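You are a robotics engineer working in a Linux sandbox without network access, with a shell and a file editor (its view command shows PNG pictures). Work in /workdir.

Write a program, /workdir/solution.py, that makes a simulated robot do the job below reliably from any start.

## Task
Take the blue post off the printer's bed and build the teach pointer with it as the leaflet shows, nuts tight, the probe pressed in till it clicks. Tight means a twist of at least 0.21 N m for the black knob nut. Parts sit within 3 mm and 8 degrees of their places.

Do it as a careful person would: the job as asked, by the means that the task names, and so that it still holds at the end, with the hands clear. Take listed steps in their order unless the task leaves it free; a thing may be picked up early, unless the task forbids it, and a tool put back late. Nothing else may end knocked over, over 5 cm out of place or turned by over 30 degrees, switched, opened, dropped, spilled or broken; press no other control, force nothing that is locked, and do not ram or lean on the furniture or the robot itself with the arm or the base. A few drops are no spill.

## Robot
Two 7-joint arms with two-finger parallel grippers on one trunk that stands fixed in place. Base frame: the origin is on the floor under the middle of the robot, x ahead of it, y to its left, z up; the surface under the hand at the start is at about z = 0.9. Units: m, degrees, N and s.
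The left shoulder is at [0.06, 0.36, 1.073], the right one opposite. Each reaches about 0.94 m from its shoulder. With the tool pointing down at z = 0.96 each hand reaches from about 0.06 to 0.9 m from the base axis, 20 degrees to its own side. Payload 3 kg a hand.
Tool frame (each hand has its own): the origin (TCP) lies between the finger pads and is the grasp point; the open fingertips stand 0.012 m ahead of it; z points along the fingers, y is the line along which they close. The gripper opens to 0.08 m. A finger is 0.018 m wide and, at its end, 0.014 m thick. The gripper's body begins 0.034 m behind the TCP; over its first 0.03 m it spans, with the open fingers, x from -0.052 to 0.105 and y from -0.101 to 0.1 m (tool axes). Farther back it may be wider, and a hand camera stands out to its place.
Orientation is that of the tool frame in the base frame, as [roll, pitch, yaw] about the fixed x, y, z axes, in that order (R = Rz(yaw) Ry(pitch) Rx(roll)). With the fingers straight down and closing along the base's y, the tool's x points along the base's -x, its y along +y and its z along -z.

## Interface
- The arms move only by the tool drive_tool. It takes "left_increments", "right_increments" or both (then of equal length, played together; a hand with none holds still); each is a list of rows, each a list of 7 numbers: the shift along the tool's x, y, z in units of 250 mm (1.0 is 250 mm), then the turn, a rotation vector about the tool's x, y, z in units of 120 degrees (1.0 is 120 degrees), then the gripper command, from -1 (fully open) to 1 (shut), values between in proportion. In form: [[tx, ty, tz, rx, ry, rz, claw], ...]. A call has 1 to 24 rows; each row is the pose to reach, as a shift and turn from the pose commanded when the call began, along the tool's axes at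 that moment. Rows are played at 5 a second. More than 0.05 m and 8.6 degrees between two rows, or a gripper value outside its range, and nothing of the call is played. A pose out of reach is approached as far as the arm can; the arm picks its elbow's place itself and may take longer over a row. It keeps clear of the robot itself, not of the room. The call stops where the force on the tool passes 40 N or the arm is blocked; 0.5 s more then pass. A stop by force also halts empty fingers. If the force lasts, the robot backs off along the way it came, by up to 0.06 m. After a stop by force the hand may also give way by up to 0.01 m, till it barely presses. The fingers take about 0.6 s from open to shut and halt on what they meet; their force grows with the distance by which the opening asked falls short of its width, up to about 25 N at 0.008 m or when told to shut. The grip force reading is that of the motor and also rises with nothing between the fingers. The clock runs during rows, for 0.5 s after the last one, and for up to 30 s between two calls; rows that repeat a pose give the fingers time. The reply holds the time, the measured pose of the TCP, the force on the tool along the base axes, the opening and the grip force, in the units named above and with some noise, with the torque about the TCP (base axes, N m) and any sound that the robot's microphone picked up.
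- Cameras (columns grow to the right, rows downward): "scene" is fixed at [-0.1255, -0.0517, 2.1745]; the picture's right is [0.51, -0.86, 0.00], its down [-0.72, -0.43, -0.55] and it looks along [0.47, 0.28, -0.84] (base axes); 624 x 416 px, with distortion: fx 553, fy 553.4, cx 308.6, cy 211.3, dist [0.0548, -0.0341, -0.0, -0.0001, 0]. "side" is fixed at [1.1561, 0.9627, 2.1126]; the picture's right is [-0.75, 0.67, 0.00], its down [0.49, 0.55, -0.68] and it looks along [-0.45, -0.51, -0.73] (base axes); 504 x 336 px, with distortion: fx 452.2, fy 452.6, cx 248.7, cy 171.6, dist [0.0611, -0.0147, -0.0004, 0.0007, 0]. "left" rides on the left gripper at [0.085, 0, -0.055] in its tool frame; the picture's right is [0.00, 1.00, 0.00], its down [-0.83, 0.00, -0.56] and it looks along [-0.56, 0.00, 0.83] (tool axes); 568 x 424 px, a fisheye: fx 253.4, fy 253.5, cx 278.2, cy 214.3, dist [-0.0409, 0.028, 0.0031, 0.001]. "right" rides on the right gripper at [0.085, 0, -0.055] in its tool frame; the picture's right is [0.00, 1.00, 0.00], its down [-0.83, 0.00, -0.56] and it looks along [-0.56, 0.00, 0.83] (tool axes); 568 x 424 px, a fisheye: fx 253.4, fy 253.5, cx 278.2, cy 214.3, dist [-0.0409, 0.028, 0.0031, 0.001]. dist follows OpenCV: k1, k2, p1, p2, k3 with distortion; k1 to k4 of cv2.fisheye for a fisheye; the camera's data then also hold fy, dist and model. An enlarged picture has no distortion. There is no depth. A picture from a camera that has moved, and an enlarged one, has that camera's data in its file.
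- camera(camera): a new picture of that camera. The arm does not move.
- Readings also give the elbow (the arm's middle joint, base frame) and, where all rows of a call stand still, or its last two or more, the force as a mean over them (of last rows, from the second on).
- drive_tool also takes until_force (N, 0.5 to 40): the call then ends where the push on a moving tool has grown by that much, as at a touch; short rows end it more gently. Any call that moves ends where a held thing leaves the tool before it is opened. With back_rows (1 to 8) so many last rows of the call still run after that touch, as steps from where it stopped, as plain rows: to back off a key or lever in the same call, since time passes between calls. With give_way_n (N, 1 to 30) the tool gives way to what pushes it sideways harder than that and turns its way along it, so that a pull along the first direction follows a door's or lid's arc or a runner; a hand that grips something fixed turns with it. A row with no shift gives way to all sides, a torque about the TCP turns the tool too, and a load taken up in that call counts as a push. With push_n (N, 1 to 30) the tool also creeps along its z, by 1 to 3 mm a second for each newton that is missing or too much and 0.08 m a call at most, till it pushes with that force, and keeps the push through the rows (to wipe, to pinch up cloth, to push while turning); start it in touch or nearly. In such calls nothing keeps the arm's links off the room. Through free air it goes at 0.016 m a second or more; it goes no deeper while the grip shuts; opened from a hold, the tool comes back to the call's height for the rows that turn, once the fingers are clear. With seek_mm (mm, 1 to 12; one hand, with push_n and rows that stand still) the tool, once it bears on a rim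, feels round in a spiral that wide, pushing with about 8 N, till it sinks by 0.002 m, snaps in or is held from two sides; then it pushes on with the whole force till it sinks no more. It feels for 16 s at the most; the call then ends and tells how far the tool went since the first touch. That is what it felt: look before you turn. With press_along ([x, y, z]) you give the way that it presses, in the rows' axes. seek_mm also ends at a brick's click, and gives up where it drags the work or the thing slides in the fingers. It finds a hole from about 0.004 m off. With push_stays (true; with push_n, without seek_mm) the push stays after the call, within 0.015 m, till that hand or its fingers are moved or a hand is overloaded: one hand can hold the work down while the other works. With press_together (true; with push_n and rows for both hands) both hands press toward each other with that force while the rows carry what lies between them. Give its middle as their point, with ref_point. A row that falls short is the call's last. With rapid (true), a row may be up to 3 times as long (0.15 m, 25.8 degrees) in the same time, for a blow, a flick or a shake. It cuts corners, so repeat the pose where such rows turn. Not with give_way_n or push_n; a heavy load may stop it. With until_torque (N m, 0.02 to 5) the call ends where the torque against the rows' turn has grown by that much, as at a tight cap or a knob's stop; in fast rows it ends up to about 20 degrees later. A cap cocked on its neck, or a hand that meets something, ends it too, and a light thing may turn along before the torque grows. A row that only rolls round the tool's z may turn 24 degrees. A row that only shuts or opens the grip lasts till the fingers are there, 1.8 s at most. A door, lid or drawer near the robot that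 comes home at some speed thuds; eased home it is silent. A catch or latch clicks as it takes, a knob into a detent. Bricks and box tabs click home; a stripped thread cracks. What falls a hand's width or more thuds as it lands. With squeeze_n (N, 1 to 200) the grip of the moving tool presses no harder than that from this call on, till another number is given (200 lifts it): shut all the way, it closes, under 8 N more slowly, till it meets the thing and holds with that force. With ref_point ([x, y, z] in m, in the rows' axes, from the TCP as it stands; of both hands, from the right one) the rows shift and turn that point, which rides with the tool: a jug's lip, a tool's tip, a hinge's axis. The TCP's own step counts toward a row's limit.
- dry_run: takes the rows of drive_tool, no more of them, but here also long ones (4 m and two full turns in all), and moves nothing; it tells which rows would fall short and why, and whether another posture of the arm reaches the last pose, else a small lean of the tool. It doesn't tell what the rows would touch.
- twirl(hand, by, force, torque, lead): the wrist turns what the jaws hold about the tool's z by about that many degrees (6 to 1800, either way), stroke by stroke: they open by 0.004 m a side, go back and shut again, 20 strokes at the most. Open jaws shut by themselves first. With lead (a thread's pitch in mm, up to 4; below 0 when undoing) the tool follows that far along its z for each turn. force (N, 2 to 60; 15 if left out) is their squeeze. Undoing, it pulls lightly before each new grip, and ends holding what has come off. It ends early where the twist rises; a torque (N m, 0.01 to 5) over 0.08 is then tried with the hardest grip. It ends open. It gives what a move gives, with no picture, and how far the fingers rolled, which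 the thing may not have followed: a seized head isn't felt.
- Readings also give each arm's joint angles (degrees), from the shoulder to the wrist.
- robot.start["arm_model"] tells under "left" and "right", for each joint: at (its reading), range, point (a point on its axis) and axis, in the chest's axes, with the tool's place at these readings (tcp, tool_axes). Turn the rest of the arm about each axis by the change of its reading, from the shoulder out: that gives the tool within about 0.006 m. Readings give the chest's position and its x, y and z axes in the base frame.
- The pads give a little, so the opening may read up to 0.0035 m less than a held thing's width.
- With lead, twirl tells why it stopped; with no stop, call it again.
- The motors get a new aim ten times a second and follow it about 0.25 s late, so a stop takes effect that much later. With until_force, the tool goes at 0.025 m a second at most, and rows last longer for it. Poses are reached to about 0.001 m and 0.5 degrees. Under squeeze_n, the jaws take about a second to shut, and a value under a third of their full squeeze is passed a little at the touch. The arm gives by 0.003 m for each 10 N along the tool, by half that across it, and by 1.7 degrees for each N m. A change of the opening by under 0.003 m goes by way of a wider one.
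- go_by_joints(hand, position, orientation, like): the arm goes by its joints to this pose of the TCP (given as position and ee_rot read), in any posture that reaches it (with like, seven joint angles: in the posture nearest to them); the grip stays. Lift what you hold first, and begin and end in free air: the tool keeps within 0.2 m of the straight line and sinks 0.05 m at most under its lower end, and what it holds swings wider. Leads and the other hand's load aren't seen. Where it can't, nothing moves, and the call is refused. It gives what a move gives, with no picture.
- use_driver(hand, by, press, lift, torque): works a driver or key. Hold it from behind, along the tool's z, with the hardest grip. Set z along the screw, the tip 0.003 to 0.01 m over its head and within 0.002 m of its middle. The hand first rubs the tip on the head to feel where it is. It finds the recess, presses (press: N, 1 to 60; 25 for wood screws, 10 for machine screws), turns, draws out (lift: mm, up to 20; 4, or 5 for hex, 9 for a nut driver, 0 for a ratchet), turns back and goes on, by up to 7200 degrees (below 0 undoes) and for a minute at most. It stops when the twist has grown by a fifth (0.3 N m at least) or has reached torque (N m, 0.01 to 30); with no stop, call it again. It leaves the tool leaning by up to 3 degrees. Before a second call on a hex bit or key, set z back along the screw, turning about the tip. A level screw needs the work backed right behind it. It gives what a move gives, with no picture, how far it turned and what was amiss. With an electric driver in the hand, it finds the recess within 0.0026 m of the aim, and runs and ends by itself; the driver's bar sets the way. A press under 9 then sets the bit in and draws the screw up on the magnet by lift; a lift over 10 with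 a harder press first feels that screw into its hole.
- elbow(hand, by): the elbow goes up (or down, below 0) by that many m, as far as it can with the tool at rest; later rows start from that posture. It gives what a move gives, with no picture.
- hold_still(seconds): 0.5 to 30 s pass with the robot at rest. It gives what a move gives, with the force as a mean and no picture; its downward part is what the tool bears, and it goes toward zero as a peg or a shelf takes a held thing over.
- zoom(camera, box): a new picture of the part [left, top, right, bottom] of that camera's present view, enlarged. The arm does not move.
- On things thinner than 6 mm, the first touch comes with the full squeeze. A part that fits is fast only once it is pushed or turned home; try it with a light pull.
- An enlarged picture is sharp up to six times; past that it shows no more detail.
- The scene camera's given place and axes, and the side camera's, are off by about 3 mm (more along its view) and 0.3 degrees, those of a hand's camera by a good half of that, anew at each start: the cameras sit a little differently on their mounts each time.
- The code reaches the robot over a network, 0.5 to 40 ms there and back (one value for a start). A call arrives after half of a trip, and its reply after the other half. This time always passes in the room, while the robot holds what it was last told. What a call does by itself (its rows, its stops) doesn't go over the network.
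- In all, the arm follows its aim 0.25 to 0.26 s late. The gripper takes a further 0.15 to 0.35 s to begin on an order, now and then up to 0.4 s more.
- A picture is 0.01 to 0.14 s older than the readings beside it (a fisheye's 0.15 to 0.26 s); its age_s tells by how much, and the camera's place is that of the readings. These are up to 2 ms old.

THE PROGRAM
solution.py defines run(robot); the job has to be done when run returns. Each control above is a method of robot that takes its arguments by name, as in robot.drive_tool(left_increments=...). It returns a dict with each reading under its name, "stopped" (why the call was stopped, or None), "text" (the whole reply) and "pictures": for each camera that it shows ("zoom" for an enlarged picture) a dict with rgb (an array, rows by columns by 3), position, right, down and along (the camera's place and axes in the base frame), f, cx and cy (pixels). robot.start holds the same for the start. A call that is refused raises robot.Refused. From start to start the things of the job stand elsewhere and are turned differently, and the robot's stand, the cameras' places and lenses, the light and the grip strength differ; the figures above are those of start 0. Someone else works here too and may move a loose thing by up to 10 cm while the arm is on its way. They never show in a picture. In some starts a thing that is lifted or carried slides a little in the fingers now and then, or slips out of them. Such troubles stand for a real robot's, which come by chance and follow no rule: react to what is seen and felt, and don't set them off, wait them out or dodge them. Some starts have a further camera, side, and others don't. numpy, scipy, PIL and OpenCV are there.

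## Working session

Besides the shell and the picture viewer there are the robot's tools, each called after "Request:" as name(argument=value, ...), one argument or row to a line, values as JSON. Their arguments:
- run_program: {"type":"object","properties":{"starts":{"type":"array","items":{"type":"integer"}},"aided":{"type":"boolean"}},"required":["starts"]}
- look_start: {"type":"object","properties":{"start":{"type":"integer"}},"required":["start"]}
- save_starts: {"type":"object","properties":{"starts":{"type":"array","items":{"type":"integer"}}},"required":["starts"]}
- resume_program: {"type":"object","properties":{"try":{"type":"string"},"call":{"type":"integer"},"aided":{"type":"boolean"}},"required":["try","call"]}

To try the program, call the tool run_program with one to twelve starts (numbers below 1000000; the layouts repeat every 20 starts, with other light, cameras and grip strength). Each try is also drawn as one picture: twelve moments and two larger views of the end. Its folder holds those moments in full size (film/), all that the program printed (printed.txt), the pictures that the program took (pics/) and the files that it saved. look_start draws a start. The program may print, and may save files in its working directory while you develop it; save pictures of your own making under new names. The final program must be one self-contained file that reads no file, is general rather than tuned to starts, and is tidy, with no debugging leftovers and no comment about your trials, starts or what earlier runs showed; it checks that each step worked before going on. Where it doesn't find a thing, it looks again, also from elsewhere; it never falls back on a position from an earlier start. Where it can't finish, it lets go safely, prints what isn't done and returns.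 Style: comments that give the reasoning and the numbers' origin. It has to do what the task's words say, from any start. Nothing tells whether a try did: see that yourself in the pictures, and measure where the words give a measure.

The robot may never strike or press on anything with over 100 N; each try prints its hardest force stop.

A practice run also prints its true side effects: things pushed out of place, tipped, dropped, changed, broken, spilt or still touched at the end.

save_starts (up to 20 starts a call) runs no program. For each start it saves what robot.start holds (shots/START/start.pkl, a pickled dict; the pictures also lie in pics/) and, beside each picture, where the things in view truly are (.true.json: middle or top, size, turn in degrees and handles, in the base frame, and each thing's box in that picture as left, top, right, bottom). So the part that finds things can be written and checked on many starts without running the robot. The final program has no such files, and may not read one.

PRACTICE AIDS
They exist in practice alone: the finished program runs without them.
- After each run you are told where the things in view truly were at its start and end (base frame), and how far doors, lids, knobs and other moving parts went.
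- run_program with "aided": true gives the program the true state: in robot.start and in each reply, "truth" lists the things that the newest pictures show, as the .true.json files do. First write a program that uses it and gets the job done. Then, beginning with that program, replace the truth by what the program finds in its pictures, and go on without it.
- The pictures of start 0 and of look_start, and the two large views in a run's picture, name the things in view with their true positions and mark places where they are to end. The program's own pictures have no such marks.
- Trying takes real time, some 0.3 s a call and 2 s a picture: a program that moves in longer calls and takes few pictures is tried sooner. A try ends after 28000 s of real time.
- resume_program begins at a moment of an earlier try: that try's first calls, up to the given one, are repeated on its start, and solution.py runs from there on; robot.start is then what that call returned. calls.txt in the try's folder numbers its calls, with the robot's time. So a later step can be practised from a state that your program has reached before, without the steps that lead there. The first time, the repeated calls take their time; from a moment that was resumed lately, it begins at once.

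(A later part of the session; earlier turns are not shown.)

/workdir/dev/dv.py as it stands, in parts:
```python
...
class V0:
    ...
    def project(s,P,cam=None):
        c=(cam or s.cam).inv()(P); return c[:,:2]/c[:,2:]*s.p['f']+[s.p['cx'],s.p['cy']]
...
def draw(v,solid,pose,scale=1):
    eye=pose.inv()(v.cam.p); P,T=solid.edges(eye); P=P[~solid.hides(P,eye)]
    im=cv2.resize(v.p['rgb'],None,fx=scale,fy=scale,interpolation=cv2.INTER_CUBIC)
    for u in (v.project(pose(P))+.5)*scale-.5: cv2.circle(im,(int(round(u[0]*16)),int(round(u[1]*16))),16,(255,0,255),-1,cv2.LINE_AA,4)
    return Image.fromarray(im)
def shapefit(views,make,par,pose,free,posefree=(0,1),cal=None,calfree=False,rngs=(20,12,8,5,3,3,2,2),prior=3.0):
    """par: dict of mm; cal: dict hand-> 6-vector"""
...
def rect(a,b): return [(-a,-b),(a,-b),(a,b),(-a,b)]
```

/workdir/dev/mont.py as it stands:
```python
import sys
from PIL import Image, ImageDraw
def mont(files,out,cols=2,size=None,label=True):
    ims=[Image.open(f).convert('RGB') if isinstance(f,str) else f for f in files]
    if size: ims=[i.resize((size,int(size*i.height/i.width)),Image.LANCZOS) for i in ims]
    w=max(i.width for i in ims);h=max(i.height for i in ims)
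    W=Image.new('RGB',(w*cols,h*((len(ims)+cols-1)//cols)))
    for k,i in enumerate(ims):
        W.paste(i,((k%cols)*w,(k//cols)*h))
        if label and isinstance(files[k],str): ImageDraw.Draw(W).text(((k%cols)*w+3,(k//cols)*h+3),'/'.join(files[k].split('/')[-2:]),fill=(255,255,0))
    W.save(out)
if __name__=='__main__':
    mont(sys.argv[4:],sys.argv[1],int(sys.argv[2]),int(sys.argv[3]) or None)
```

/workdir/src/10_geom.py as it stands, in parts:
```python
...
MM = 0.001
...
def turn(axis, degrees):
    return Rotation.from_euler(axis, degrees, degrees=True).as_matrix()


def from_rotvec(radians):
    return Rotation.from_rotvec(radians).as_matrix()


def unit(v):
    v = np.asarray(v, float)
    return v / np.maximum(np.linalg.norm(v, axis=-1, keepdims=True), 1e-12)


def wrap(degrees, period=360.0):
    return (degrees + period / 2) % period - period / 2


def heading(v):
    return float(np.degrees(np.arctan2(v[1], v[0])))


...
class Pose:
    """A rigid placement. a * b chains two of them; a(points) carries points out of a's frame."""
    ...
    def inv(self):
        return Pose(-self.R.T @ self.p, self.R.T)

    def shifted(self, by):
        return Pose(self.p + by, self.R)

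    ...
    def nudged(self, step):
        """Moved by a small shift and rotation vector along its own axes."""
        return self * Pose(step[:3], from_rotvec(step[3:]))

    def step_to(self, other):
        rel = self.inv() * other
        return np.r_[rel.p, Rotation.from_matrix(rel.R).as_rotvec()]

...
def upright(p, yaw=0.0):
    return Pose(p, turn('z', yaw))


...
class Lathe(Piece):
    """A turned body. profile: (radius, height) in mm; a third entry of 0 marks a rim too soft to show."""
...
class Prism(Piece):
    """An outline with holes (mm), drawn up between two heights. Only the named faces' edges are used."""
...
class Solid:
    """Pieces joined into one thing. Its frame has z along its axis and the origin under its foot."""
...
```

View /tmp/a.png

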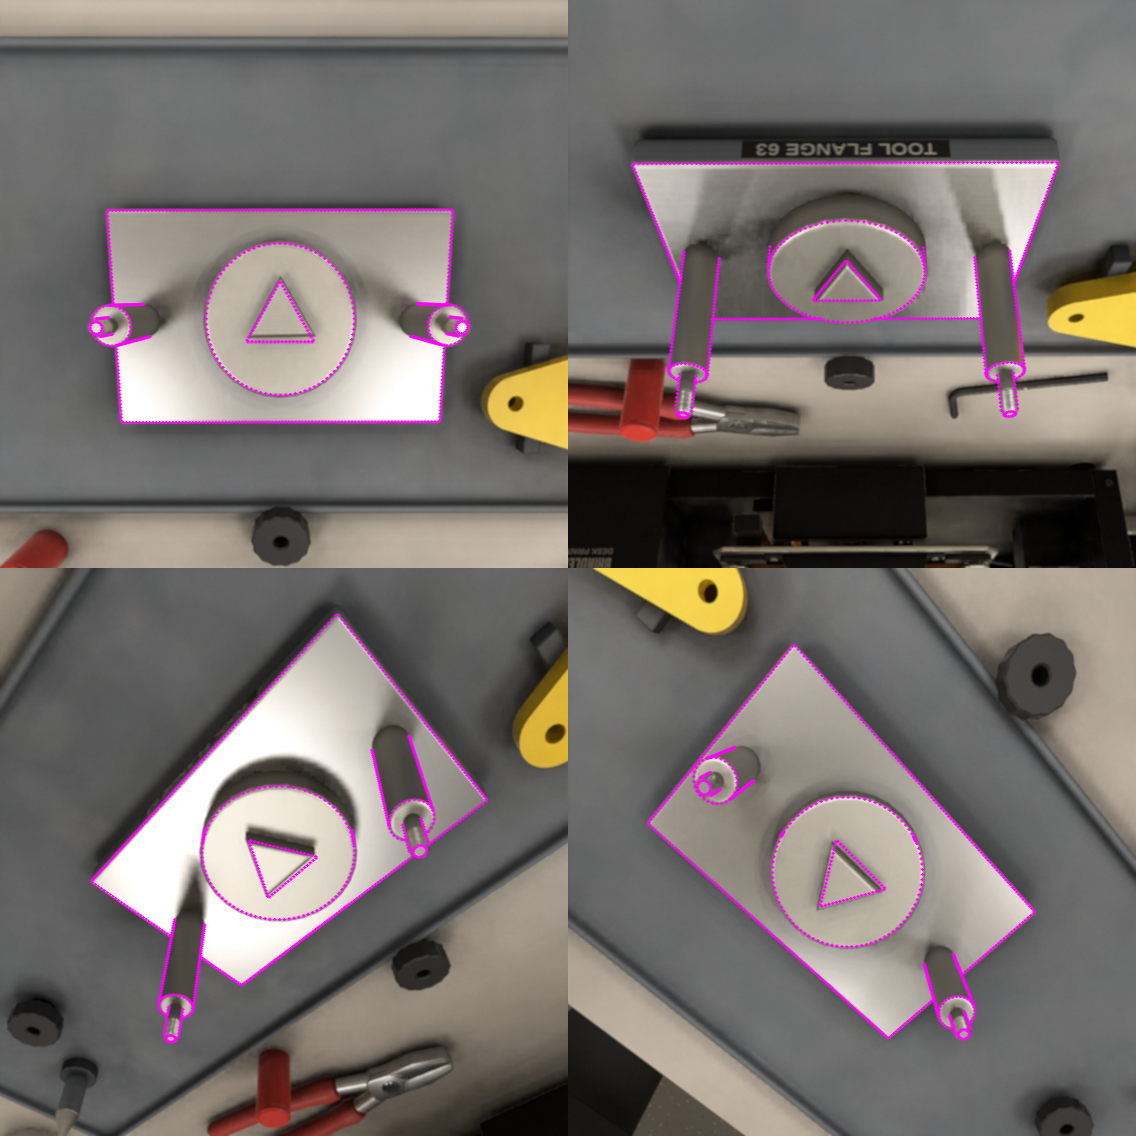

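```bash
cd /workdir/dev; cat > m_stand.py <<'EOF'
from dv import *
views=[V0(f) for f in sorted(glob.glob('/workdir/runs/004_start4/standL*.pkl'))][:9]
for v in views:
    m=v.tool.inv()*v.cam0; print(m.p*1000, Rotation.from_matrix(m.R).as_euler('xyz',degrees=True))
def make(p):
    return Solid(Prism(rect(p['a'],p['b']),0,p['h'],faces=('top',)),Lathe([(0,p['h']),(p['fr'],p['h'],0),(p['fr'],p['fh']),(0,p['fh'])]),
      Prism([(p['t0'],0),(p['t1'],-p['t2']),(p['t1'],p['t2'])],p['fh'],p['th'],faces=('top',)),
      *[Lathe([(0,p['h']),(p['pr'],p['h'],0),(p['pr'],p['ph']),(p['sr'],p['ph'],0),(p['sr'],p['sh']-1,0),(p['st'],p['sh']),(0,p['sh'])],at=(0,s*p['py'])) for s in(-1,1)])
par=dict(a=45,b=72,h=12,fr=31,fh=24,t0=-17,t1=6,t2=13,th=29,pr=7,ph=67,sr=3,st=2.0,sh=84.5,py=58.6)
cal={'left':np.array([1.36,2.27,-1.9,0,0,0])*1e-3}
pose=upright([.5508,.0291,.9044],0)
par2,pose,cal2=shapefit(views,make,par,pose,[k for k in par if k not in 'b h'.split()],posefree=(0,1,2,5,),cal=cal,calfree=True,rngs=(5,5,5,5,3,3,3,3,2,2,2),prior=.3)
pickle.dump(cal2,open('/tmp/cal4.pkl','wb'))
for v in views:
    shapefit([v],make,par2,pose,[],posefree=(0,1,2,3,4,5),cal=cal2,rngs=(3,3,2,2),prior=.3) if 0 else None
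ims=[]
for i in (0,1,2,5):
    v=views[i]; u=v.project(pose([[0,0,.029]]))[0]*4
    ims.append(draw(v,make(par2),pose,4).crop((u[0]-250,u[1]-250,u[0]+250,u[1]+250)))
for i in (0,2):
    v=views[i]; u=v.project(pose([[0,0.058,.075]]))[0]*4
    ims.append(draw(v,make(par2),pose,4).crop((u[0]-250,u[1]-250,u[0]+250,u[1]+250)))
mont(ims,'/tmp/a.png',3,400)
EOF
python3 m_stand.py 1 | grep -v "^right" | tail -18
```

```text
[ 84.18   -0.605 -54.391] [-34.271  -0.072  90.114]
[ 84.553  -0.359 -54.36 ] [-34.251  -0.17   90.049]
[ 85.067  -0.263 -54.081] [-34.226  -0.116  90.   ]
[ 84.516   0.353 -54.135] [-34.349  -0.023  90.   ]
[ 84.828   0.413 -54.176] [-34.276   0.     90.   ]
[ 84.394   0.49  -54.502] [-34.275   0.025  90.021]
[ 85.337   0.783 -54.333] [-34.282   0.134  90.001]
[ 85.205  -1.153 -53.95 ] [-34.158  -0.108  89.985]
[ 85.449  -0.581 -54.358] [-34.067   0.025  90.017]
{'a': 44.87, 'b': 72.0, 'h': 12.0, 'fr': 30.84, 'fh': 23.61, 't0': -15.84, 't1': 6.16, 't2': 13.97, 'th': 30.58, 'pr': 6.93, 'ph': 66.97, 'sr': 2.85, 'st': 1.95, 'sh': 84.25, 'py': 58.64}
pose [550.754  28.992 904.398] 0.11 0.0 med [0.293 0.38  0.48  0.306 0.357 0.298 0.372 0.577 0.304]
left [ 1.474  2.362 -1.812] [ 0.019 -0.059 -0.074]
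```

View /tmp/a.png

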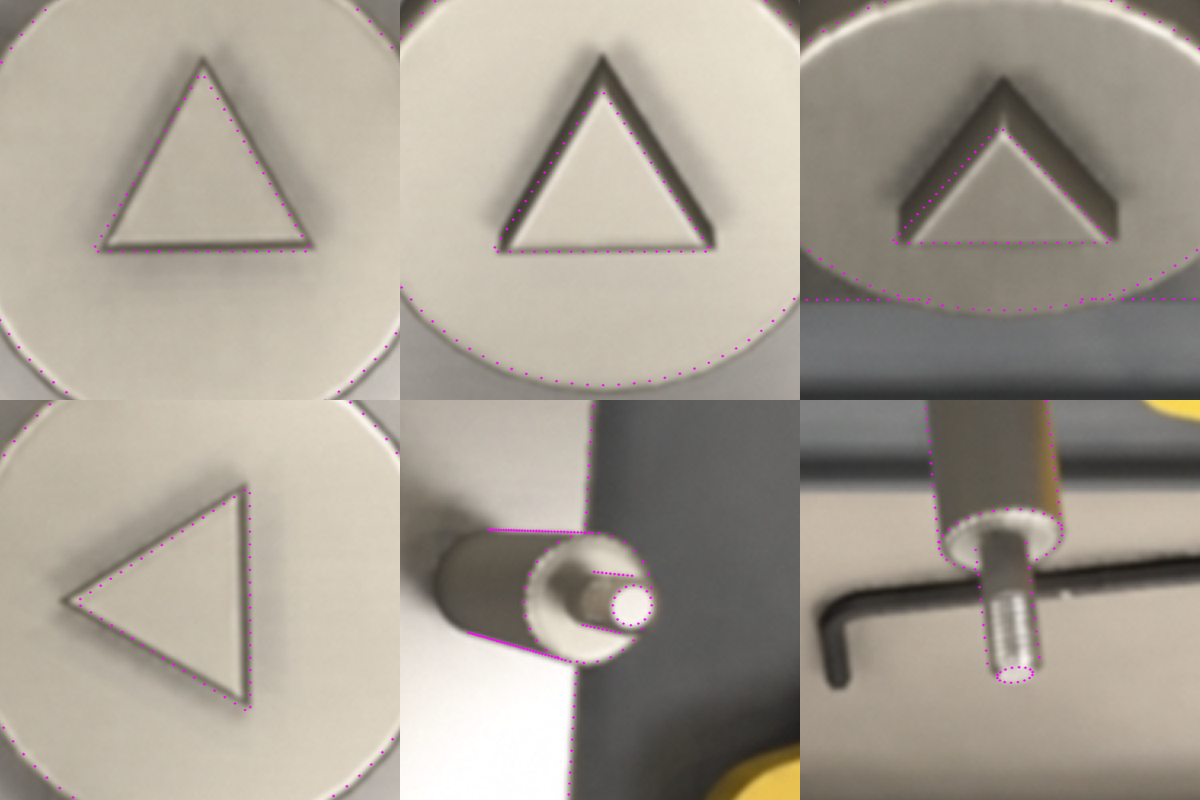

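```bash
cd /workdir; cat > dev/lib1.py <<'EOF'
import pickle
from PIL import Image
np.set_printoptions(precision=2,suppress=True,linewidth=200)
DOWN=np.array([[-1.,0,0],[0,1,0],[0,0,-1]])
MOUNT=Pose([0.085,0,-0.055],np.array([[0,1,0],[-.827,0,-.562],[-.562,0,.827]]).T)
def tool(p,yaw=0,lean=0): return Pose(p,turn('z',yaw)@turn('y',-lean)@DOWN)
def tyaw(P): return wrap(heading(P.R[:,1])-90)
def lookpose(T,d,yaw,elev,off=12):
    t=tool([0,0,0],yaw,90-34.2-(elev-off))
    v=turn('z',yaw)@np.array([np.cos(np.radians(elev)),0,-np.sin(np.radians(elev))])
    return Pose(np.array(T)-d*v-t.R@MOUNT.p,t.R)
class A:
    def __init__(s,robot,h):
        s.r=robot;s.h=h;s.last=robot.start;s.cmd=s.pose;s.claw=-1
    @property
    def pose(s): return Pose(s.last[s.h+'_position'],Rotation.from_euler('xyz',s.last[s.h+'_ee_rot'],degrees=True).as_matrix())
    def rep(s,tag=''):
        l=s.last;h=s.h;e=s.cmd.step_to(s.pose)
        print(h[0],tag,f"t={l['clock']}",s.pose.p*1000,'err',(s.pose.p-s.cmd.p)*1000,np.degrees(e[3:]),'F',l[h+'_wrist_force'],'T',l[h+'_torque'],'w',l[h+'_gripper_width'],l[h+'_grasp_force'],l['stopped'] or '',np.round(l[h+'_joint angles']).astype(int))
    def drive(s,poses,**kw):
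        for i in range(0,len(poses),24):
            rows=[]
            for P in poses[i:i+24]:
                e=s.cmd.step_to(P); rows.append([*(e[:3]/.25),*(np.degrees(e[3:])/120),s.claw])
            s.last=s.r.drive_tool(**{s.h+'_increments':[[float(x) for x in r] for r in rows]},**kw)
            s.cmd=poses[i:i+24][-1]
            if s.last['stopped']: s.cmd=s.pose; break
        return s.last
    def path(s,T,step=.04,ast=8):
        a=s.cmd;y0,y1=tyaw(a),tyaw(T)
        r0=turn('z',-y0)@a.R;w=Rotation.from_matrix(r0.T@turn('z',-y1)@T.R).as_rotvec()
        n=int(max(1,np.ceil(np.linalg.norm(T.p-a.p)/step),np.ceil((np.degrees(np.linalg.norm(w))+abs(y1-y0))/ast)))
        return [Pose(a.p+(T.p-a.p)*f,turn('z',y0+(y1-y0)*f)@r0@from_rotvec(w*f)) for f in np.arange(1,n+1)/n]
    def go(s,T,hold=1,step=.04,ast=8,tag='',**kw):
        s.drive(s.path(T,step,ast)+[T]*hold,**kw); s.rep(tag); return s.last
    def grip(s,claw,**kw):
        s.claw=claw; s.drive([s.cmd]*2,**kw); s.rep('grip')
    def wait(s,t):
        s.last=s.r.hold_still(seconds=t); s.rep('wait')
    def shot(s,n,T=None,rad=None):
        if T is None: r=s.r.camera(camera=s.h); z=r['pictures'][s.h]
        else:
            c=(s.pose*MOUNT).inv()(T); th=np.arctan2(np.hypot(c[0],c[1]),c[2]); u=np.array([278.2,214.3])+253*th*(1-.03*th*th)*unit(c[:2])
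            w=max(40,253*rad/np.linalg.norm(c))
            r=s.r.zoom(camera=s.h,box=[int(max(0,u[0]-w)),int(max(0,u[1]-w)),int(min(567,u[0]+w)),int(min(423,u[1]+w))]); z=r['pictures']['zoom']
        if s.h+'_position' in r: s.last=r
        else: print('no readings in picture reply',r.keys())
        z.update(hand=s.h,tool_p=s.pose.p,tool_R=s.pose.R,opening=s.last[s.h+'_gripper_width'],truth=r.get('truth'))
        Image.fromarray(z['rgb']).save(n+'.png'); pickle.dump(z,open(n+'.pkl','wb'))
        return r
def tr(r,name): return [t for t in r['truth'] if t['name']==name]
EOF
cat > dev/exp.py <<'EOF'
def run(robot):
    L,R=A(robot,'left'),A(robot,'right')
    R.go(tool([0.4,-0.5,1.3]),hold=0)
    for i in range(4): R.wait(.5)
    S=[0.55,0.03,0.95]
    L.go(tool([0.5,0.1,1.25]))
    for i,(d,yaw,el) in enumerate([(.24,0,88),(.24,0,40),(.24,-45,55),(.24,-90,60),(.24,-135,75),(.24,-60,88),(.24,45,60)]):
        L.go(lookpose(S,d,yaw,el),hold=3); L.shot(f'standL{i}',S,0.09); L.shot(f'triL{i}',[.55,.03,.93],0.03)
    for i in range(3): L.wait(1)
    for d in [(.3,0,0),(0,.3,0),(-.3,0,0),(0,-1,0),(0,0,-.3),(1,0,0)]:
        L.go(L.cmd.shifted(np.array(d)*MM),hold=2,tag=str(d))
    for n,T,rad,d in [('adapter',[0.5,0.22,0.915],.04,.17),('yoke',[0.585,0.19,0.919],.08,.2),('cap',[0.665,0.231,0.919],.035,.17)]:
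        for i,(yaw,el) in enumerate([(0,88),(0,55),(-10,27),(-70,55)]):
            L.go(lookpose(T,d+(.08 if el<40 else 0),yaw,el),hold=3); L.shot(f'{n}{i}',T,rad)
    T=[0.848,0.067,1.058]
    L.go(tool([0.55,0.1,1.2]))
    for i,(d,yaw,el) in enumerate([(.26,0,45),(.26,0,20),(.28,-25,35),(.28,25,35)]):
        L.go(lookpose(T,d,yaw,el),hold=3); L.shot(f'post{i}',T,.08); L.shot(f'postb{i}',[0.848,0.067,1.01],.04)
        if i==1: L.shot('printer0')
    L.go(tool([0.5,0.1,1.25]))
    L.go(tool([0.4,0.5,1.35]))
    for i,(d,yaw,el) in enumerate([(.24,0,88),(.24,0,40),(.24,45,55),(.24,90,60),(.24,135,75),(.24,-45,60)]):
        R.go(lookpose(S,d,yaw,el),hold=3); R.shot(f'standR{i}',S,0.09)
    R.go(tool([0.4,-0.5,1.3]))
    L.go(tool([0.45,0.1,1.25],0))
    # the right camera looks at the left hand
    for i,(yaw,el,d) in enumerate([(90,15,.4),(45,15,.4)]):
        R.go(lookpose([.45,.1,1.3],d,yaw,el),hold=3); R.shot(f'hand{i}',[.45,.1,1.33],.16); R.shot(f'fing{i}',[.45,.1,1.265],.06)
    L.go(tool([0.45,0.1,1.25],-45),hold=3); R.shot(f'hand2',[.45,.1,1.33],.16); R.shot(f'fing2',[.45,.1,1.265],.06)
    print(L.pose.p,L.pose.R)
EOF
cat src/10_geom.py dev/lib1.py dev/exp.py > solution.py
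```

```text
(no output)
```

Request:
run_program(
  starts=[4],
  aided=true,
)

```text
start 4: the program ran to its end; ended at 137 s after 100 calls; force stops 0; side effects: none; picture: runs/005_start4/film.png
truly, at the start (base frame, m): blue printed part middle [0.848, 0.067, 1.058], turned 113.0 degrees; pin adapter middle [0.5, 0.22, 0.915], turned -70.0 degrees; clamp yoke middle [0.585, 0.19, 0.919], turned -90.0 degrees; grip collar middle [0.614, -0.286, 0.926], turned 23.0 degrees; nose cap middle [0.665, 0.231, 0.919], turned -56.0 degrees; tip guard middle [0.661, -0.086, 0.923], turned -178.0 degrees; black knob nut middle [0.535, -0.142, 0.913], turned 68.0 degrees; black knob nut middle [0.649, 0.03, 0.911], turned 139.0 degrees; steel probe middle [0.58, -0.175, 0.93], turned -90.0 degrees; print key middle [0.795, -0.212, 1.061], slid to -0.0 (shut 0.0, open 0.003); stop key middle [0.796, -0.249, 1.061], slid to -0.0 (shut 0.0, open 0.003); pointer leaflet middle [0.539, 0.561, 1.033], turned -93.0 degrees; heat key middle [0.795, -0.212, 1.03], slid to -0.0 (shut 0.0, open 0.003); printed gear middle [0.7, 0.4, 0.908], turned -90.0 degrees; feed key middle [0.796, -0.249, 1.03], slid to -0.0 (shut 0.0, open 0.003); printed test cube middle [0.735, 0.31, 0.91], turned 21.0 degrees
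truly, at the end (base frame, m): blue printed part middle [0.85, 0.067, 1.058], turned 113.0 degrees; pin adapter middle [0.5, 0.22, 0.915], turned -70.0 degrees; clamp yoke middle [0.585, 0.19, 0.919], turned -90.0 degrees; grip collar middle [0.614, -0.286, 0.926], turned 23.0 degrees; nose cap middle [0.665, 0.231, 0.919], turned -56.0 degrees; tip guard middle [0.661, -0.086, 0.923], turned -178.0 degrees; black knob nut middle [0.535, -0.142, 0.913], turned 68.0 degrees; black knob nut middle [0.649, 0.03, 0.911], turned 139.0 degrees; steel probe middle [0.58, -0.175, 0.93], turned -90.0 degrees; flange stand middle [0.55, 0.03, 0.946], turned -90.0 degrees; pointer kit tray middle [0.54, 0.03, 0.907], turned -90.0 degrees; hex key middle [0.7, 0.14, 0.902], turned -78.0 degrees
truly, parts that move: print key slides from 0 (shut) to 3 (open) mm: -0 at the start, -0 to -0 on the way, -0 at the end; stop key slides from 0 (shut) to 3 (open) mm: -0 at the start, -0 to -0 on the way, -0 at the end; heat key slides from 0 (shut) to 3 (open) mm: -0 at the start, -0 to -0 on the way, -0 at the end; feed key slides from 0 (shut) to 3 (open) mm: -0 at the start, -0 to -0 on the way, -0 at the end; head cable chain slides from 0 (shut) to 55 (open) mm: 0 at the start, 0 to 0.2 on the way, 0.2 at the end; laptop lid turns from 0 (shut) to 135 (open) degrees: 128.1 at the start, 128.1 to 128.1 on the way, 128.1 at the end; print bed slides from 0 (shut) to 170 (open) mm: 170 at the start, 169.4 to 170 on the way, 169.4 at the end; bed key slides from 0 (shut) to 3 (open) mm: -0 at the start, -0 to -0 on the way, -0 at the end
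8.3] err [ 1.3   1.22 -6.59] [-0.09  0.1   0.1 ] F [0.3, -0.1, -0.6] T [-0.02, -0.01, 0.01] w 0.08 0.1  [ 29   7   6 105   6  64 -58]
no readings in picture reply dict_keys(['stopped', 'text', '2.38 times; it has an f, cx and cy of its own', 'truth', 'pictures'])
r  t=113.0 [ 541.2   41.4 1110.6] err [ 2.03  0.57 -6.  ] [-0.13  0.3   0.2 ] F [-0.4, -0.1, -0.6] T [-0.01, 0.02, -0.02] w 0.08 0.0  [ 32  12  10  97 -10  71 -89]
no readings in picture reply dict_keys(['stopped', 'text', '2.40 times; it has an f, cx and cy of its own', 'truth', 'pictures'])
r  t=119.8 [ 530.5   51.2 1109. ] err [ 0.53  1.17 -5.89] [-0.1 -0.2 -0. ] F [-0.5, -0.3, 0.5] T [0.03, -0.01, -0.02] w 0.08 0.0  [49 12 -6 98 -7 70 90]
no readings in picture reply dict_keys(['stopped', 'text', '2.40 times; it has an f, cx and cy of its own', 'truth', 'pictures'])
r  t=123.8 [ 398.3 -499.  1293.8] err [-1.7  1.  -6.2] [ 0.  -0.  -0.1] F [0.4, 0.6, -0.1] T [0.03, 0.0, -0.02] w 0.08 0.1  [ 36 -44 -35 115 -24 102   4]
l  t=126.7 [ 447.7   99.2 1251.9] err [-2.3 -0.8  1.9] [-0.  -0.2 -0.1] F [0.4, 0.3, 0.0] T [-0.01, 0.01, 0.01] w 0.0799 0.0  [ 119   56 -124  106   45  107   -5]
r  t=131.4 [ 449.8 -189.4 1431.4] err [-0.2   1.77 -6.58] [0.26 0.3  0.12] F [-0.2, 0.0, -0.1] T [0.02, 0.01, 0.0] w 0.08 0.0  [ 90 -55 -44 109  -2  73 -44]
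no readings in picture reply dict_keys(['stopped', 'text', '2.29 times; it has an f, cx and cy of its own', 'truth', 'pictures'])
no readings in picture reply dict_keys(['stopped', 'text', '6.36 times; it has an f, cx and cy of its own', 'truth', 'pictures'])
r  t=134.2 [ 243.  -103.  1430.7] err [-1.11  2.89 -7.28] [-0.02 -0.    0.06] F [-0.5, -0.2, -0.4] T [0.05, -0.01, 0.0] w 0.08 0.0  [ 52 -63   3 135  -6  56  11]
no readings in picture reply dict_keys(['stopped', 'text', '2.28 times; it has an f, cx and cy of its own', 'truth', 'pictures'])
no readings in picture reply dict_keys(['stopped', 'text', '6.33 times; it has an f, cx and cy of its own', 'truth', 'pictures'])
l  t=136.9 [ 449.3   99.9 1249.2] err [-0.7 -0.1 -0.8] [-0.2  0.  -0.2] F [0.4, 0.4, 0.2] T [0.0, 0.02, -0.03] w 0.0799 0.1  [ 127   47 -123  107   38  100  -44]
no readings in picture reply dict_keys(['stopped', 'text', '2.28 times; it has an f, cx and cy of its own', 'truth', 'pictures'])
no readings in picture reply dict_keys(['stopped', 'text', '6.33 times; it has an f, cx and cy of its own', 'truth', 'pictures'])
[0.45 0.1  1.25] [[-0.71  0.7   0.  ]
 [ 0.7   0.71  0.  ]
 [ 0.    0.   -1.  ]]
```

```bash
cd /workdir/runs/005_start4; grep -v "^no read" printed.txt | sed 's/ F \[.*\] w / /' | head -50;  python3 ../../dev/mont.py /tmp/a.png 3 480 hand?.png fing?.png printer0.png post?.png 
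```

```text
r  t=2.4 [ 400.6 -499.  1294.8] err [ 0.6  1.  -5.2] [-0.2  0.  -0.1] 0.08 0.0  [  2 -33 -16 116  -9  96 -13]
r wait t=3.4 [ 400.7 -498.8 1294.8] err [ 0.7  1.2 -5.2] [-0. -0.  0.] 0.08 0.0  [  2 -33 -16 116  -9  96 -12]
r wait t=4.4 [ 400.7 -498.8 1294.8] err [ 0.7  1.2 -5.2] [-0. -0.  0.] 0.08 0.1  [  2 -33 -16 116  -9  96 -12]
r wait t=5.4 [ 400.7 -498.8 1294.8] err [ 0.7  1.2 -5.2] [-0. -0.  0.] 0.08 0.1  [  2 -33 -16 116  -9  96 -12]
r wait t=6.5 [ 400.7 -498.8 1294.8] err [ 0.7  1.2 -5.2] [-0. -0.  0.] 0.08 0.1  [  2 -33 -16 116  -9  96 -12]
l  t=8.4 [ 501.2   99.6 1248.4] err [ 1.2 -0.4 -1.6] [0. 0. 0.] 0.0799 0.1  [ 10  -9  18 102   3  86  28]
l  t=10.5 [ 599.4   31.9 1107.2] err [-3.    1.9  -1.69] [-0.2 -0.1 -0. ] 0.0799 0.0  [14 28 20 74  2 97 33]
l  t=13.2 [ 468.4   26.9 1094.8] err [ 1.41 -3.1  -0.46] [-0. -0.  0.] 0.0799 0.1  [ 16 -15  26 137 -20  37  56]
l  t=16.4 [ 520.3   59.6 1112.5] err [ 0.41 -0.51  0.71] [ 0.02 -0.3   0.1 ] 0.0799 0.0  [ 25  -8   7 125   5  50 -16]
l  t=19.3 [ 549.7   58.2 1114.5] err [-0.3  -0.12 -0.39] [-0.  -0.1  0. ] 0.0799 0.0  [ 25   1   4 112   8  63 -64]
l  t=22.4 [ 539.4   19.7 1116.3] err [ 0.23  0.53 -0.3 ] [ 0.14  0.1  -0.3 ] 0.0799 0.0  [ 29   5   9 106  -9  68 -94]
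l  t=26.4 [ 576.6  -14.9 1109.1] err [0.4  0.48 0.21] [-0.3  0.1  0. ] 0.0799 0.1  [ 36  30   4  68  -9 101 -21]
l  t=31.3 [ 529.9    9.6 1114. ] err [-0.07 -0.37 -0.89] [ 0.01 -0.1   0.1 ] 0.0799 0.1  [ 40   4  -1 107  -8  68  87]
l wait t=33.2 [ 529.9    9.6 1114. ] err [-0.07 -0.37 -0.89] [ 0.01 -0.1   0.1 ] 0.0799 0.0  [ 40   4  -1 107  -8  68  87]
l wait t=34.8 [ 529.9    9.6 1114. ] err [-0.07 -0.37 -0.89] [ 0.01 -0.1   0.1 ] 0.0799 0.2  [ 40   4  -1 107  -8  68  87]
l wait t=36.3 [ 529.9    9.6 1114. ] err [-0.07 -0.37 -0.89] [ 0.01 -0.1   0.1 ] 0.0799 0.0  [ 40   4  -1 107  -8  68  87]
l (0.3, 0, 0) t=37.4 [ 529.9    9.6 1114. ] err [-0.37 -0.37 -0.89] [ 0.01 -0.1   0.1 ] 0.0799 0.1  [ 40   4  -1 107  -8  68  87]
l (0, 0.3, 0) t=38.5 [ 529.9    9.6 1114. ] err [-0.37 -0.67 -0.89] [ 0.01 -0.1   0.1 ] 0.0799 0.1  [ 40   4  -1 107  -8  68  87]
l (-0.3, 0, 0) t=39.7 [ 529.1   10.2 1115.2] err [-0.87 -0.07  0.31] [ 0.01 -0.1   0.1 ] 0.0799 0.1  [ 40   4  -1 107  -8  68  87]
l (0, -1, 0) t=40.8 [ 528.9   10.3 1114.2] err [-1.07  1.03 -0.69] [ 0.01 -0.1   0.1 ] 0.0799 0.1  [ 40   4  -1 107  -8  68  87]
l (0, 0, -0.3) t=41.9 [ 529.4    9.9 1114.5] err [-0.57  0.63 -0.09] [ 0.01 -0.1   0.1 ] 0.0799 0.1  [ 40   4  -1 107  -8  68  87]
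l (1, 0, 0) t=43.1 [ 530.6    9.5 1114.7] err [-0.37  0.23  0.11] [ 0.01 -0.1   0.1 ] 0.0799 0.2  [ 40   5  -1 107  -8  68  87]
l  t=46.2 [ 553.2  219.1 1004.7] err [-1.65 -0.9   0.77] [0.13 0.   0.19] 0.0799 0.1  [ 24  10 -11 114   7  76  11]
l  t=48.6 [ 498.   220.9 1018.7] err [ 0.44  0.9  -0.75] [-0.06 -0.    0.2 ] 0.0799 0.0  [ 28 -17 -10 148 -12  36  27]
l  t=50.7 [ 390.1  239.1 1040. ] err [10.71 -2.17 -2.4 ] [-0.51  2.9  -0.62] 0.0799 0.1  [ 52 -60 -41 174 -76  39  63]
l  t=54.3 [ 512.1  224.6 1009.6] err [12.93  2.31 -9.85] [ 2.19  1.37 -1.5 ] 0.0799 0.0  [ 96 -53 -77 138 -49  61 -19]
l  t=58.2 [ 650.9  191.8 1021.2] err [ 12.1    1.8  -16.71] [-0.23  2.8  -0.92] 0.0799 0.0  [ 150  -46 -116   82  -29   96   36]
l  t=60.5 [ 579.5  191.6 1033.8] err [ 14.14   1.6  -14.23] [-0.8   2.81 -0.97] 0.0799 0.0  [106 -20 -83 128 -33  50  42]
l  t=62.9 [ 451.   212.6 1053.3] err [12.93 -3.31 -6.72] [-0.76  2.7  -0.93] 0.0799 0.0  [ 62 -44 -45 162 -78  34  68]
l  t=66.4 [ 591.2  210.4 1036.1] err [ 12.92   1.94 -11.93] [ 1.91  1.37 -1.4 ] 0.0799 0.0  [110 -50 -84 122 -46  64 -23]
l  t=69.5 [700.7 230.1 999.4] err [0. 0. 0.] [0. 0. 0.] 0.0799 0.0 stopped in row 12 (left hand): the arm was blocked (hand on something outside); the commanded pose is now the measured one [ 151  -50 -118   77  -38   93   19]
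l  t=72.0 [ 663.2  232.2 1023.3] err [ 0.64  1.2  -0.15] [-0.04 -0.3  -0.19] 0.0799 0.0  [ 123  -30 -104  116  -43   50   40]
l  t=74.3 [ 544.2  253.  1045. ] err [-0.19  0.73 -1.4 ] [-0.07 -0.2  -0.08] 0.0799 0.0  [ 63 -25 -58 149 -81  14  65]
l  t=77.8 [ 665.9  233.5 1023.8] err [1.73 0.21 0.35] [-0.22 -0.3  -0.1 ] 0.0799 0.1  [119 -50 -95 110 -46  62 -31]
l  t=81.0 [ 549.1   99.4 1201. ] err [-0.9 -0.6  1. ] [-0.2 -0.2 -0.2] 0.0799 0.1  [118 -18 -80 101 -18  83  41]
l  t=83.9 [ 762.8   66.9 1227.5] err [-1.02 -0.1   3.42] [-0. -0. -0.] 0.0799 0.1  [ 59  38 -56  63  27  71  11]
l  t=86.3 [ 701.7   67.7 1170.8] err [ 0.18  0.7  -2.15] [-0.  -0.2 -0. ] 0.0799 0.0  [ 97  30 -78 111  18  19  18]
l  t=89.0 [ 732.2  121.9 1217.3] err [ 0.32  0.75 -1.12] [ 0.05 -0.4   0.08] 0.0799 0.0  [ 69  16 -56  96  26  44 -21]
l  t=91.9 [ 731.6   15.2 1219.3] err [-0.28  2.35  0.88] [ 0.19 -0.3  -0.17] 0.0799 0.0  [ 74  44 -68  67  18  67  44]
l  t=94.6 [ 500.3   96.7 1250.8] err [ 0.3 -3.3  0.8] [ 0.1 -0.2  0. ] 0.0799 0.1  [ 137   21 -119  101   18   89   16]
l  t=97.7 [ 397.6  499.5 1351.1] err [-2.4 -0.5  1.1] [ 0.1 -0.2 -0.1] 0.0799 0.0  [ 110   35 -152  105   17  106  -41]
r  t=101.8 [ 603.5   27.8 1099.4] err [ 1.1  -2.2  -9.49] [0.  0.1 0. ] 0.08 0.0  [ 24  36  13  60   4 100  36]
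r  t=104.4 [ 468.1   29.2 1089.7] err [ 1.11 -0.8  -5.56] [-0.15 -0.1  -0.09] 0.08 0.1  [ 31  -6  16 129 -29  41  66]
r  t=107.3 [ 521.9    0.9 1105.6] err [ 2.01  1.01 -6.19] [ 0.24 -0.1   0.2 ] 0.08 0.0  [ 32  -1   6 118   2  50  -8]
r  t=110.0 [ 551.3    2.9 1108.3] err [ 1.3   1.22 -6.59] [-0.09  0.1   0.1 ] 0.08 0.1  [ 29   7   6 105   6  64 -58]
r  t=113.0 [ 541.2   41.4 1110.6] err [ 2.03  0.57 -6.  ] [-0.13  0.3   0.2 ] 0.08 0.0  [ 32  12  10  97 -10  71 -89]
r  t=119.8 [ 530.5   51.2 1109. ] err [ 0.53  1.17 -5.89] [-0.1 -0.2 -0. ] 0.08 0.0  [49 12 -6 98 -7 70 90]
r  t=123.8 [ 398.3 -499.  1293.8] err [-1.7  1.  -6.2] [ 0.  -0.  -0.1] 0.08 0.1  [ 36 -44 -35 115 -24 102   4]
l  t=126.7 [ 447.7   99.2 1251.9] err [-2.3 -0.8  1.9] [-0.  -0.2 -0.1] 0.0799 0.0  [ 119   56 -124  106   45  107   -5]
r  t=131.4 [ 449.8 -189.4 1431.4] err [-0.2   1.77 -6.58] [0.26 0.3  0.12] 0.08 0.0  [ 90 -55 -44 109  -2  73 -44]
```

View /tmp/a.png

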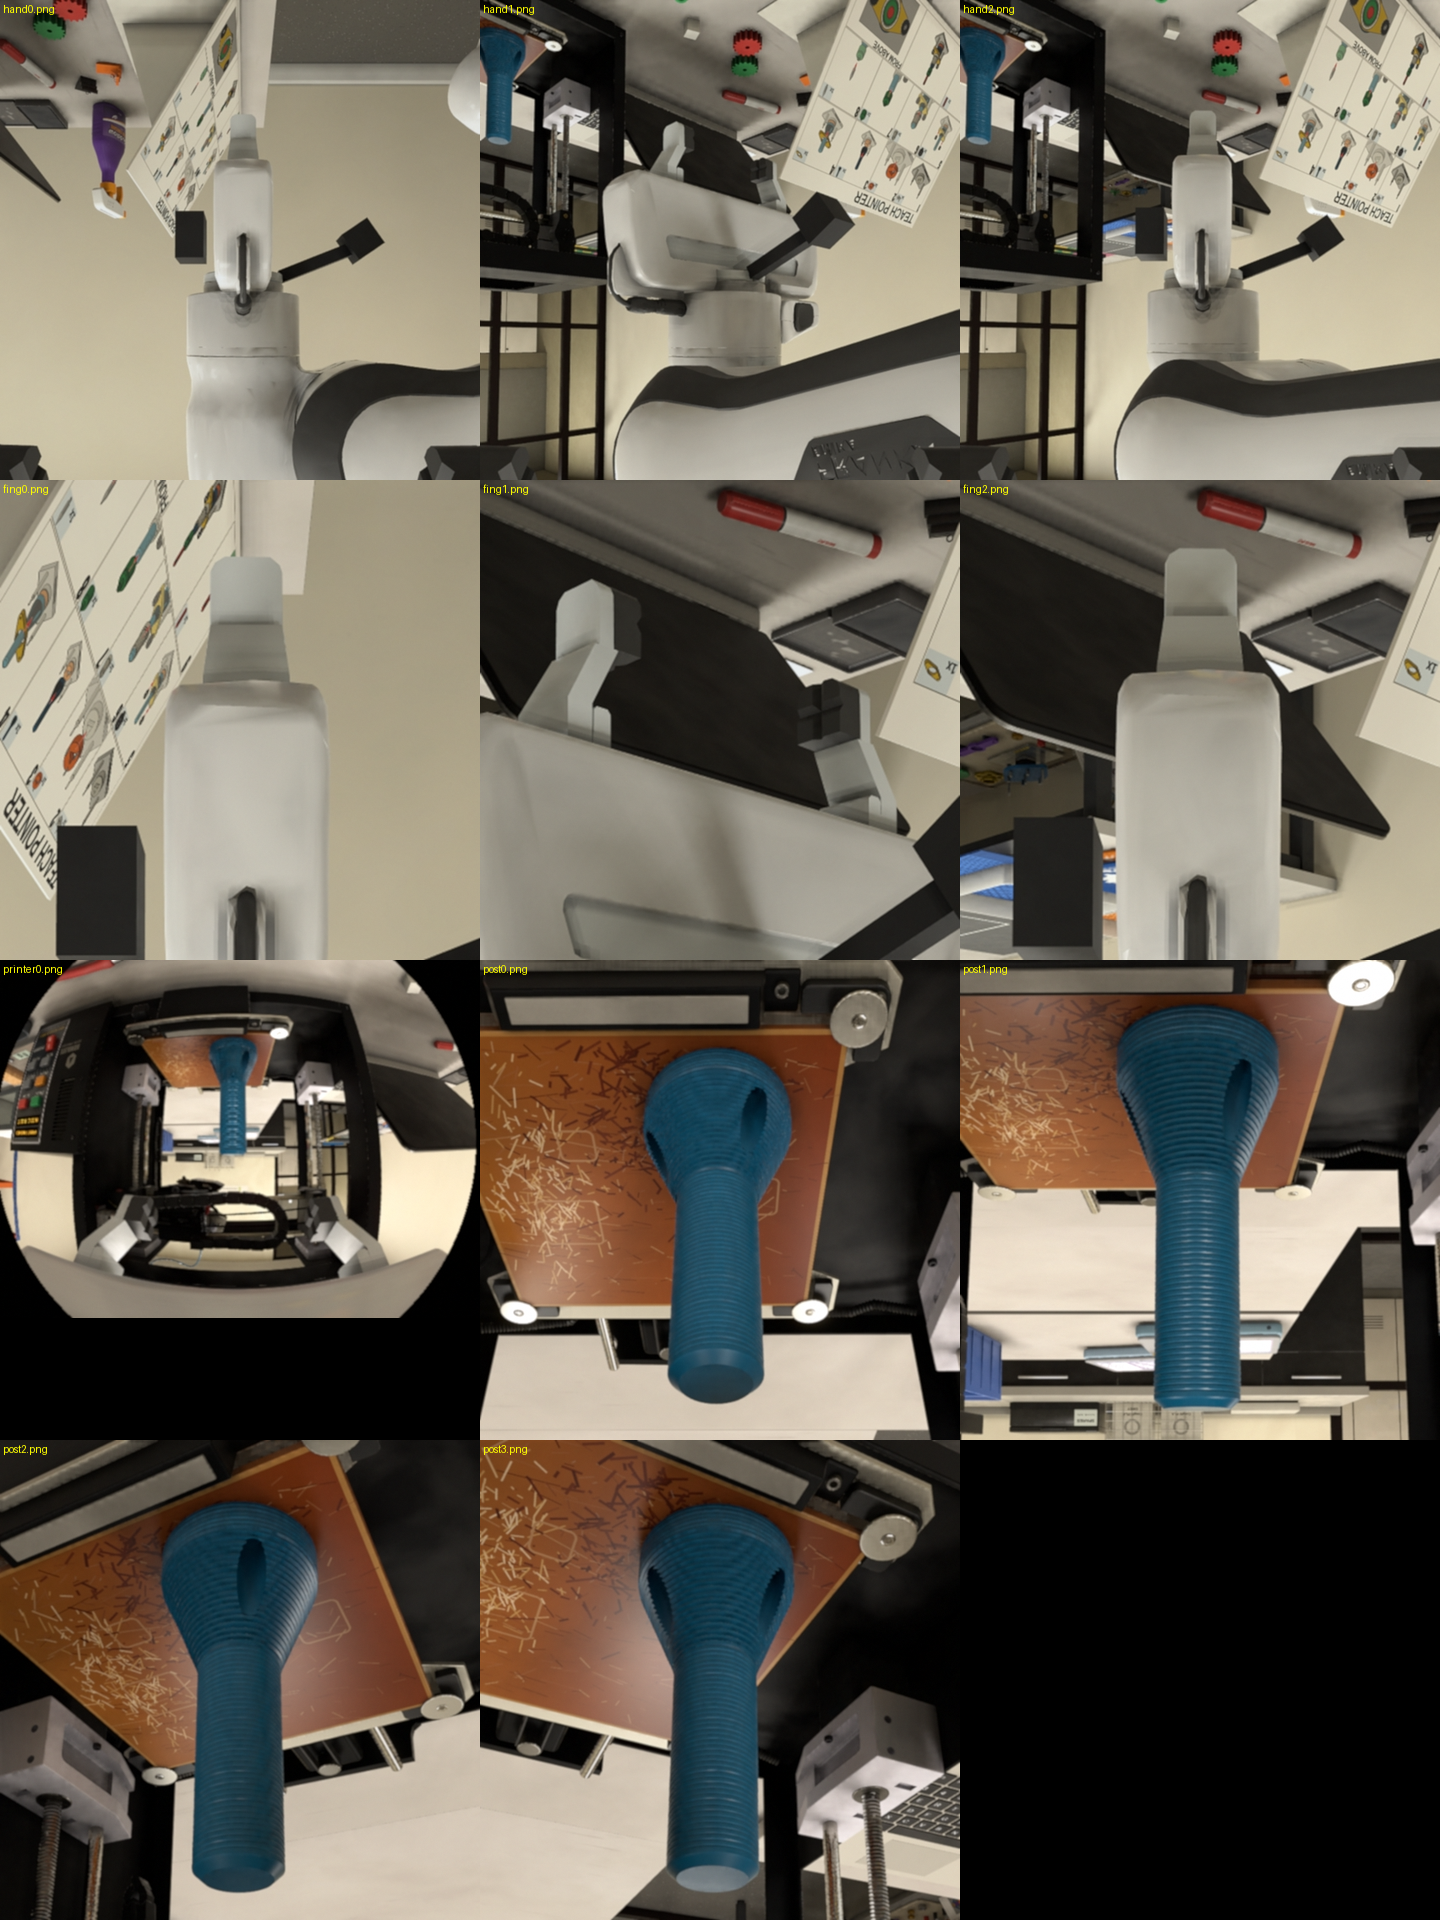

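```bash
cd /workdir/dev; cat > m_stand.py <<'EOF'
from dv import *
MOUNT=Pose([0.085,0,-0.055],turn('x',0)@Rotation.from_euler('xyz',[-34.25,0,90],degrees=True).as_matrix())
def make(p):
    return Solid(Prism(rect(p['a'],p['b']),0,p['h'],faces=('top',)),Lathe([(0,p['h']),(p['fr'],p['h'],0),(p['fr'],p['fh']),(0,p['fh'])]),
      *[Lathe([(0,p['h']),(p['pr'],p['h'],0),(p['pr'],p['ph']),(p['sr'],p['ph'],0),(p['sr'],p['sh']-1,0),(p['st'],p['sh']),(0,p['sh'])],at=(0,s*p['py'])) for s in(-1,1)])
par=dict(a=45,b=72,h=12,fr=31,fh=23.7,pr=7,ph=67,sr=2.9,st=2.0,sh=84.3,py=58.6)
for mode in (1,0):
  views=[V0(f) for f in sorted(glob.glob('/workdir/runs/005_start4/stand*.pkl'))]
  for v in views:
    m=v.tool*MOUNT
    if mode==0: print(v.hand,(v.cam0.p-m.p)*1000, Rotation.from_matrix(v.cam0.R@m.R.T).as_rotvec(degrees=True))
    if mode==1: v.cam0=m
  cal={h:np.array([1.36,2.27,-1.9,0,0,0])*1e-3*(h=='left') for h in('left','right')}
  pose=upright([.5508,.0291,.9044],0)
  par2,pose,cal2=shapefit(views,make,par,pose,[],posefree=(0,1,2,5,),cal=cal,calfree=True,rngs=(12,12,8,8,5,5,5,5,3,3,3,3,2,2,2),prior=.3)
par2,pose,cal2=shapefit(views,make,par,pose,[k for k in par if k not in 'b h'.split()],posefree=(0,1,2,5,),cal=cal2,calfree=True,rngs=(3,3,3,2,2,2),prior=.3)
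pickle.dump(cal2,open('/tmp/cal4.pkl','wb'))
def rectify(v,pose,z,half,n=500):
    v.cam=v.tool.nudged(cal2[v.hand])*v.tool.inv()*v.cam0
    g=(np.arange(n)-n/2)*2*half/n; X,Y=np.meshgrid(g,g)
    u=v.project(pose(np.c_[X.ravel(),-Y.ravel(),np.full(n*n,z)]*MM)).reshape(n,n,2).astype(np.float32)
    im=cv2.remap(v.p['rgb'],u[...,0],u[...,1],cv2.INTER_CUBIC)
    for k in range(-half,half,5):
        c=int(n/2+k*n/2/half); im[::6,c]=(255,0,255) if k else (0,255,0); im[c,::6]=(255,0,255) if k else (0,255,0)
    return Image.fromarray(im)
ims=[rectify(V0(f'/workdir/runs/005_start4/triL{i}.pkl'),pose,z,25) for i,z in((0,30),(1,24),(1,30))]
ims+=[rectify(V0(f'/workdir/runs/005_start4/adapter{i}.pkl'),upright([.5008,.2191,.9044]),z,35) for i,z in((0,12),(1,12),(3,12))]
mont(ims,'/tmp/a.png',3)
EOF
python3 m_stand.py 1
```

```text
{'a': 45.0, 'b': 72.0, 'h': 12.0, 'fr': 31.0, 'fh': 23.7, 'pr': 7.0, 'ph': 67.0, 'sr': 2.9, 'st': 2.0, 'sh': 84.3, 'py': 58.6}
pose [550.04   29.788 905.178] 0.07 0.0 med [0.364 0.524 0.42  0.482 0.337 0.321 0.407 0.223 0.79  0.323 0.274 0.326 0.387]
left [ 1.766  2.359 -2.229] [-0.018 -0.063  0.008]
right [ 0.424  1.351 -3.919] [ 0.125 -0.068 -0.17 ]
left [ 0.622 -0.208 -0.361] [-0.114 -0.038 -0.015]
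left [ 0.541 -0.4   -0.309] [-0.082  0.014 -0.063]
left [ 0.437 -0.172 -0.403] [-0.043  0.005 -0.055]
left [ 0.7   -0.353 -0.795] [-0.021  0.001 -0.057]
left [ 0.944 -0.393 -0.955] [-0.094 -0.021 -0.069]
left [ 0.669 -0.171 -0.473] [-0.082 -0.044 -0.058]
left [ 0.492 -0.234 -0.495] [-0.136 -0.041 -0.033]
right [ 0.239 -0.3   -0.173] [-0.105  0.017  0.001]
right [-0.144 -0.328 -0.833] [-0.152  0.001 -0.073]
right [ 0.139 -0.002 -0.735] [-0.155 -0.012  0.009]
right [ 0.164 -0.197 -0.815] [-0.083 -0.036 -0.017]
right [ 0.309 -0.664 -0.624] [-0.077 -0.027 -0.049]
right [ 0.1   -0.364 -0.535] [-0.069  0.008 -0.069]
{'a': 45.0, 'b': 72.0, 'h': 12.0, 'fr': 31.0, 'fh': 23.7, 'pr': 7.0, 'ph': 67.0, 'sr': 2.9, 'st': 2.0, 'sh': 84.3, 'py': 58.6}
pose [550.648  29.027 904.378] -0.49 0.0 med [0.339 0.561 0.383 0.459 0.346 0.263 0.522 0.639 0.593 0.636 0.352 0.385 0.943]
left [ 1.774  2.191 -1.879] [-0.066 -0.11   0.531]
right [ 0.03   1.068 -4.28 ] [0.093 0.024 0.367]
{'a': 44.86, 'b': 72.0, 'h': 12.0, 'fr': 30.82, 'fh': 23.67, 'pr': 6.94, 'ph': 67.13, 'sr': 2.85, 'st': 1.95, 'sh': 84.32, 'py': 58.64}
pose [550.648  29.014 904.318] -0.44 0.0 med [0.445 0.691 0.305 0.292 0.383 0.299 0.338 0.706 0.514 0.672 0.364 0.299 0.897]
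left [ 1.555  2.255 -1.689] [-0.03  -0.074  0.478]
right [-0.249  1.005 -3.905] [0.067 0.083 0.293]
```

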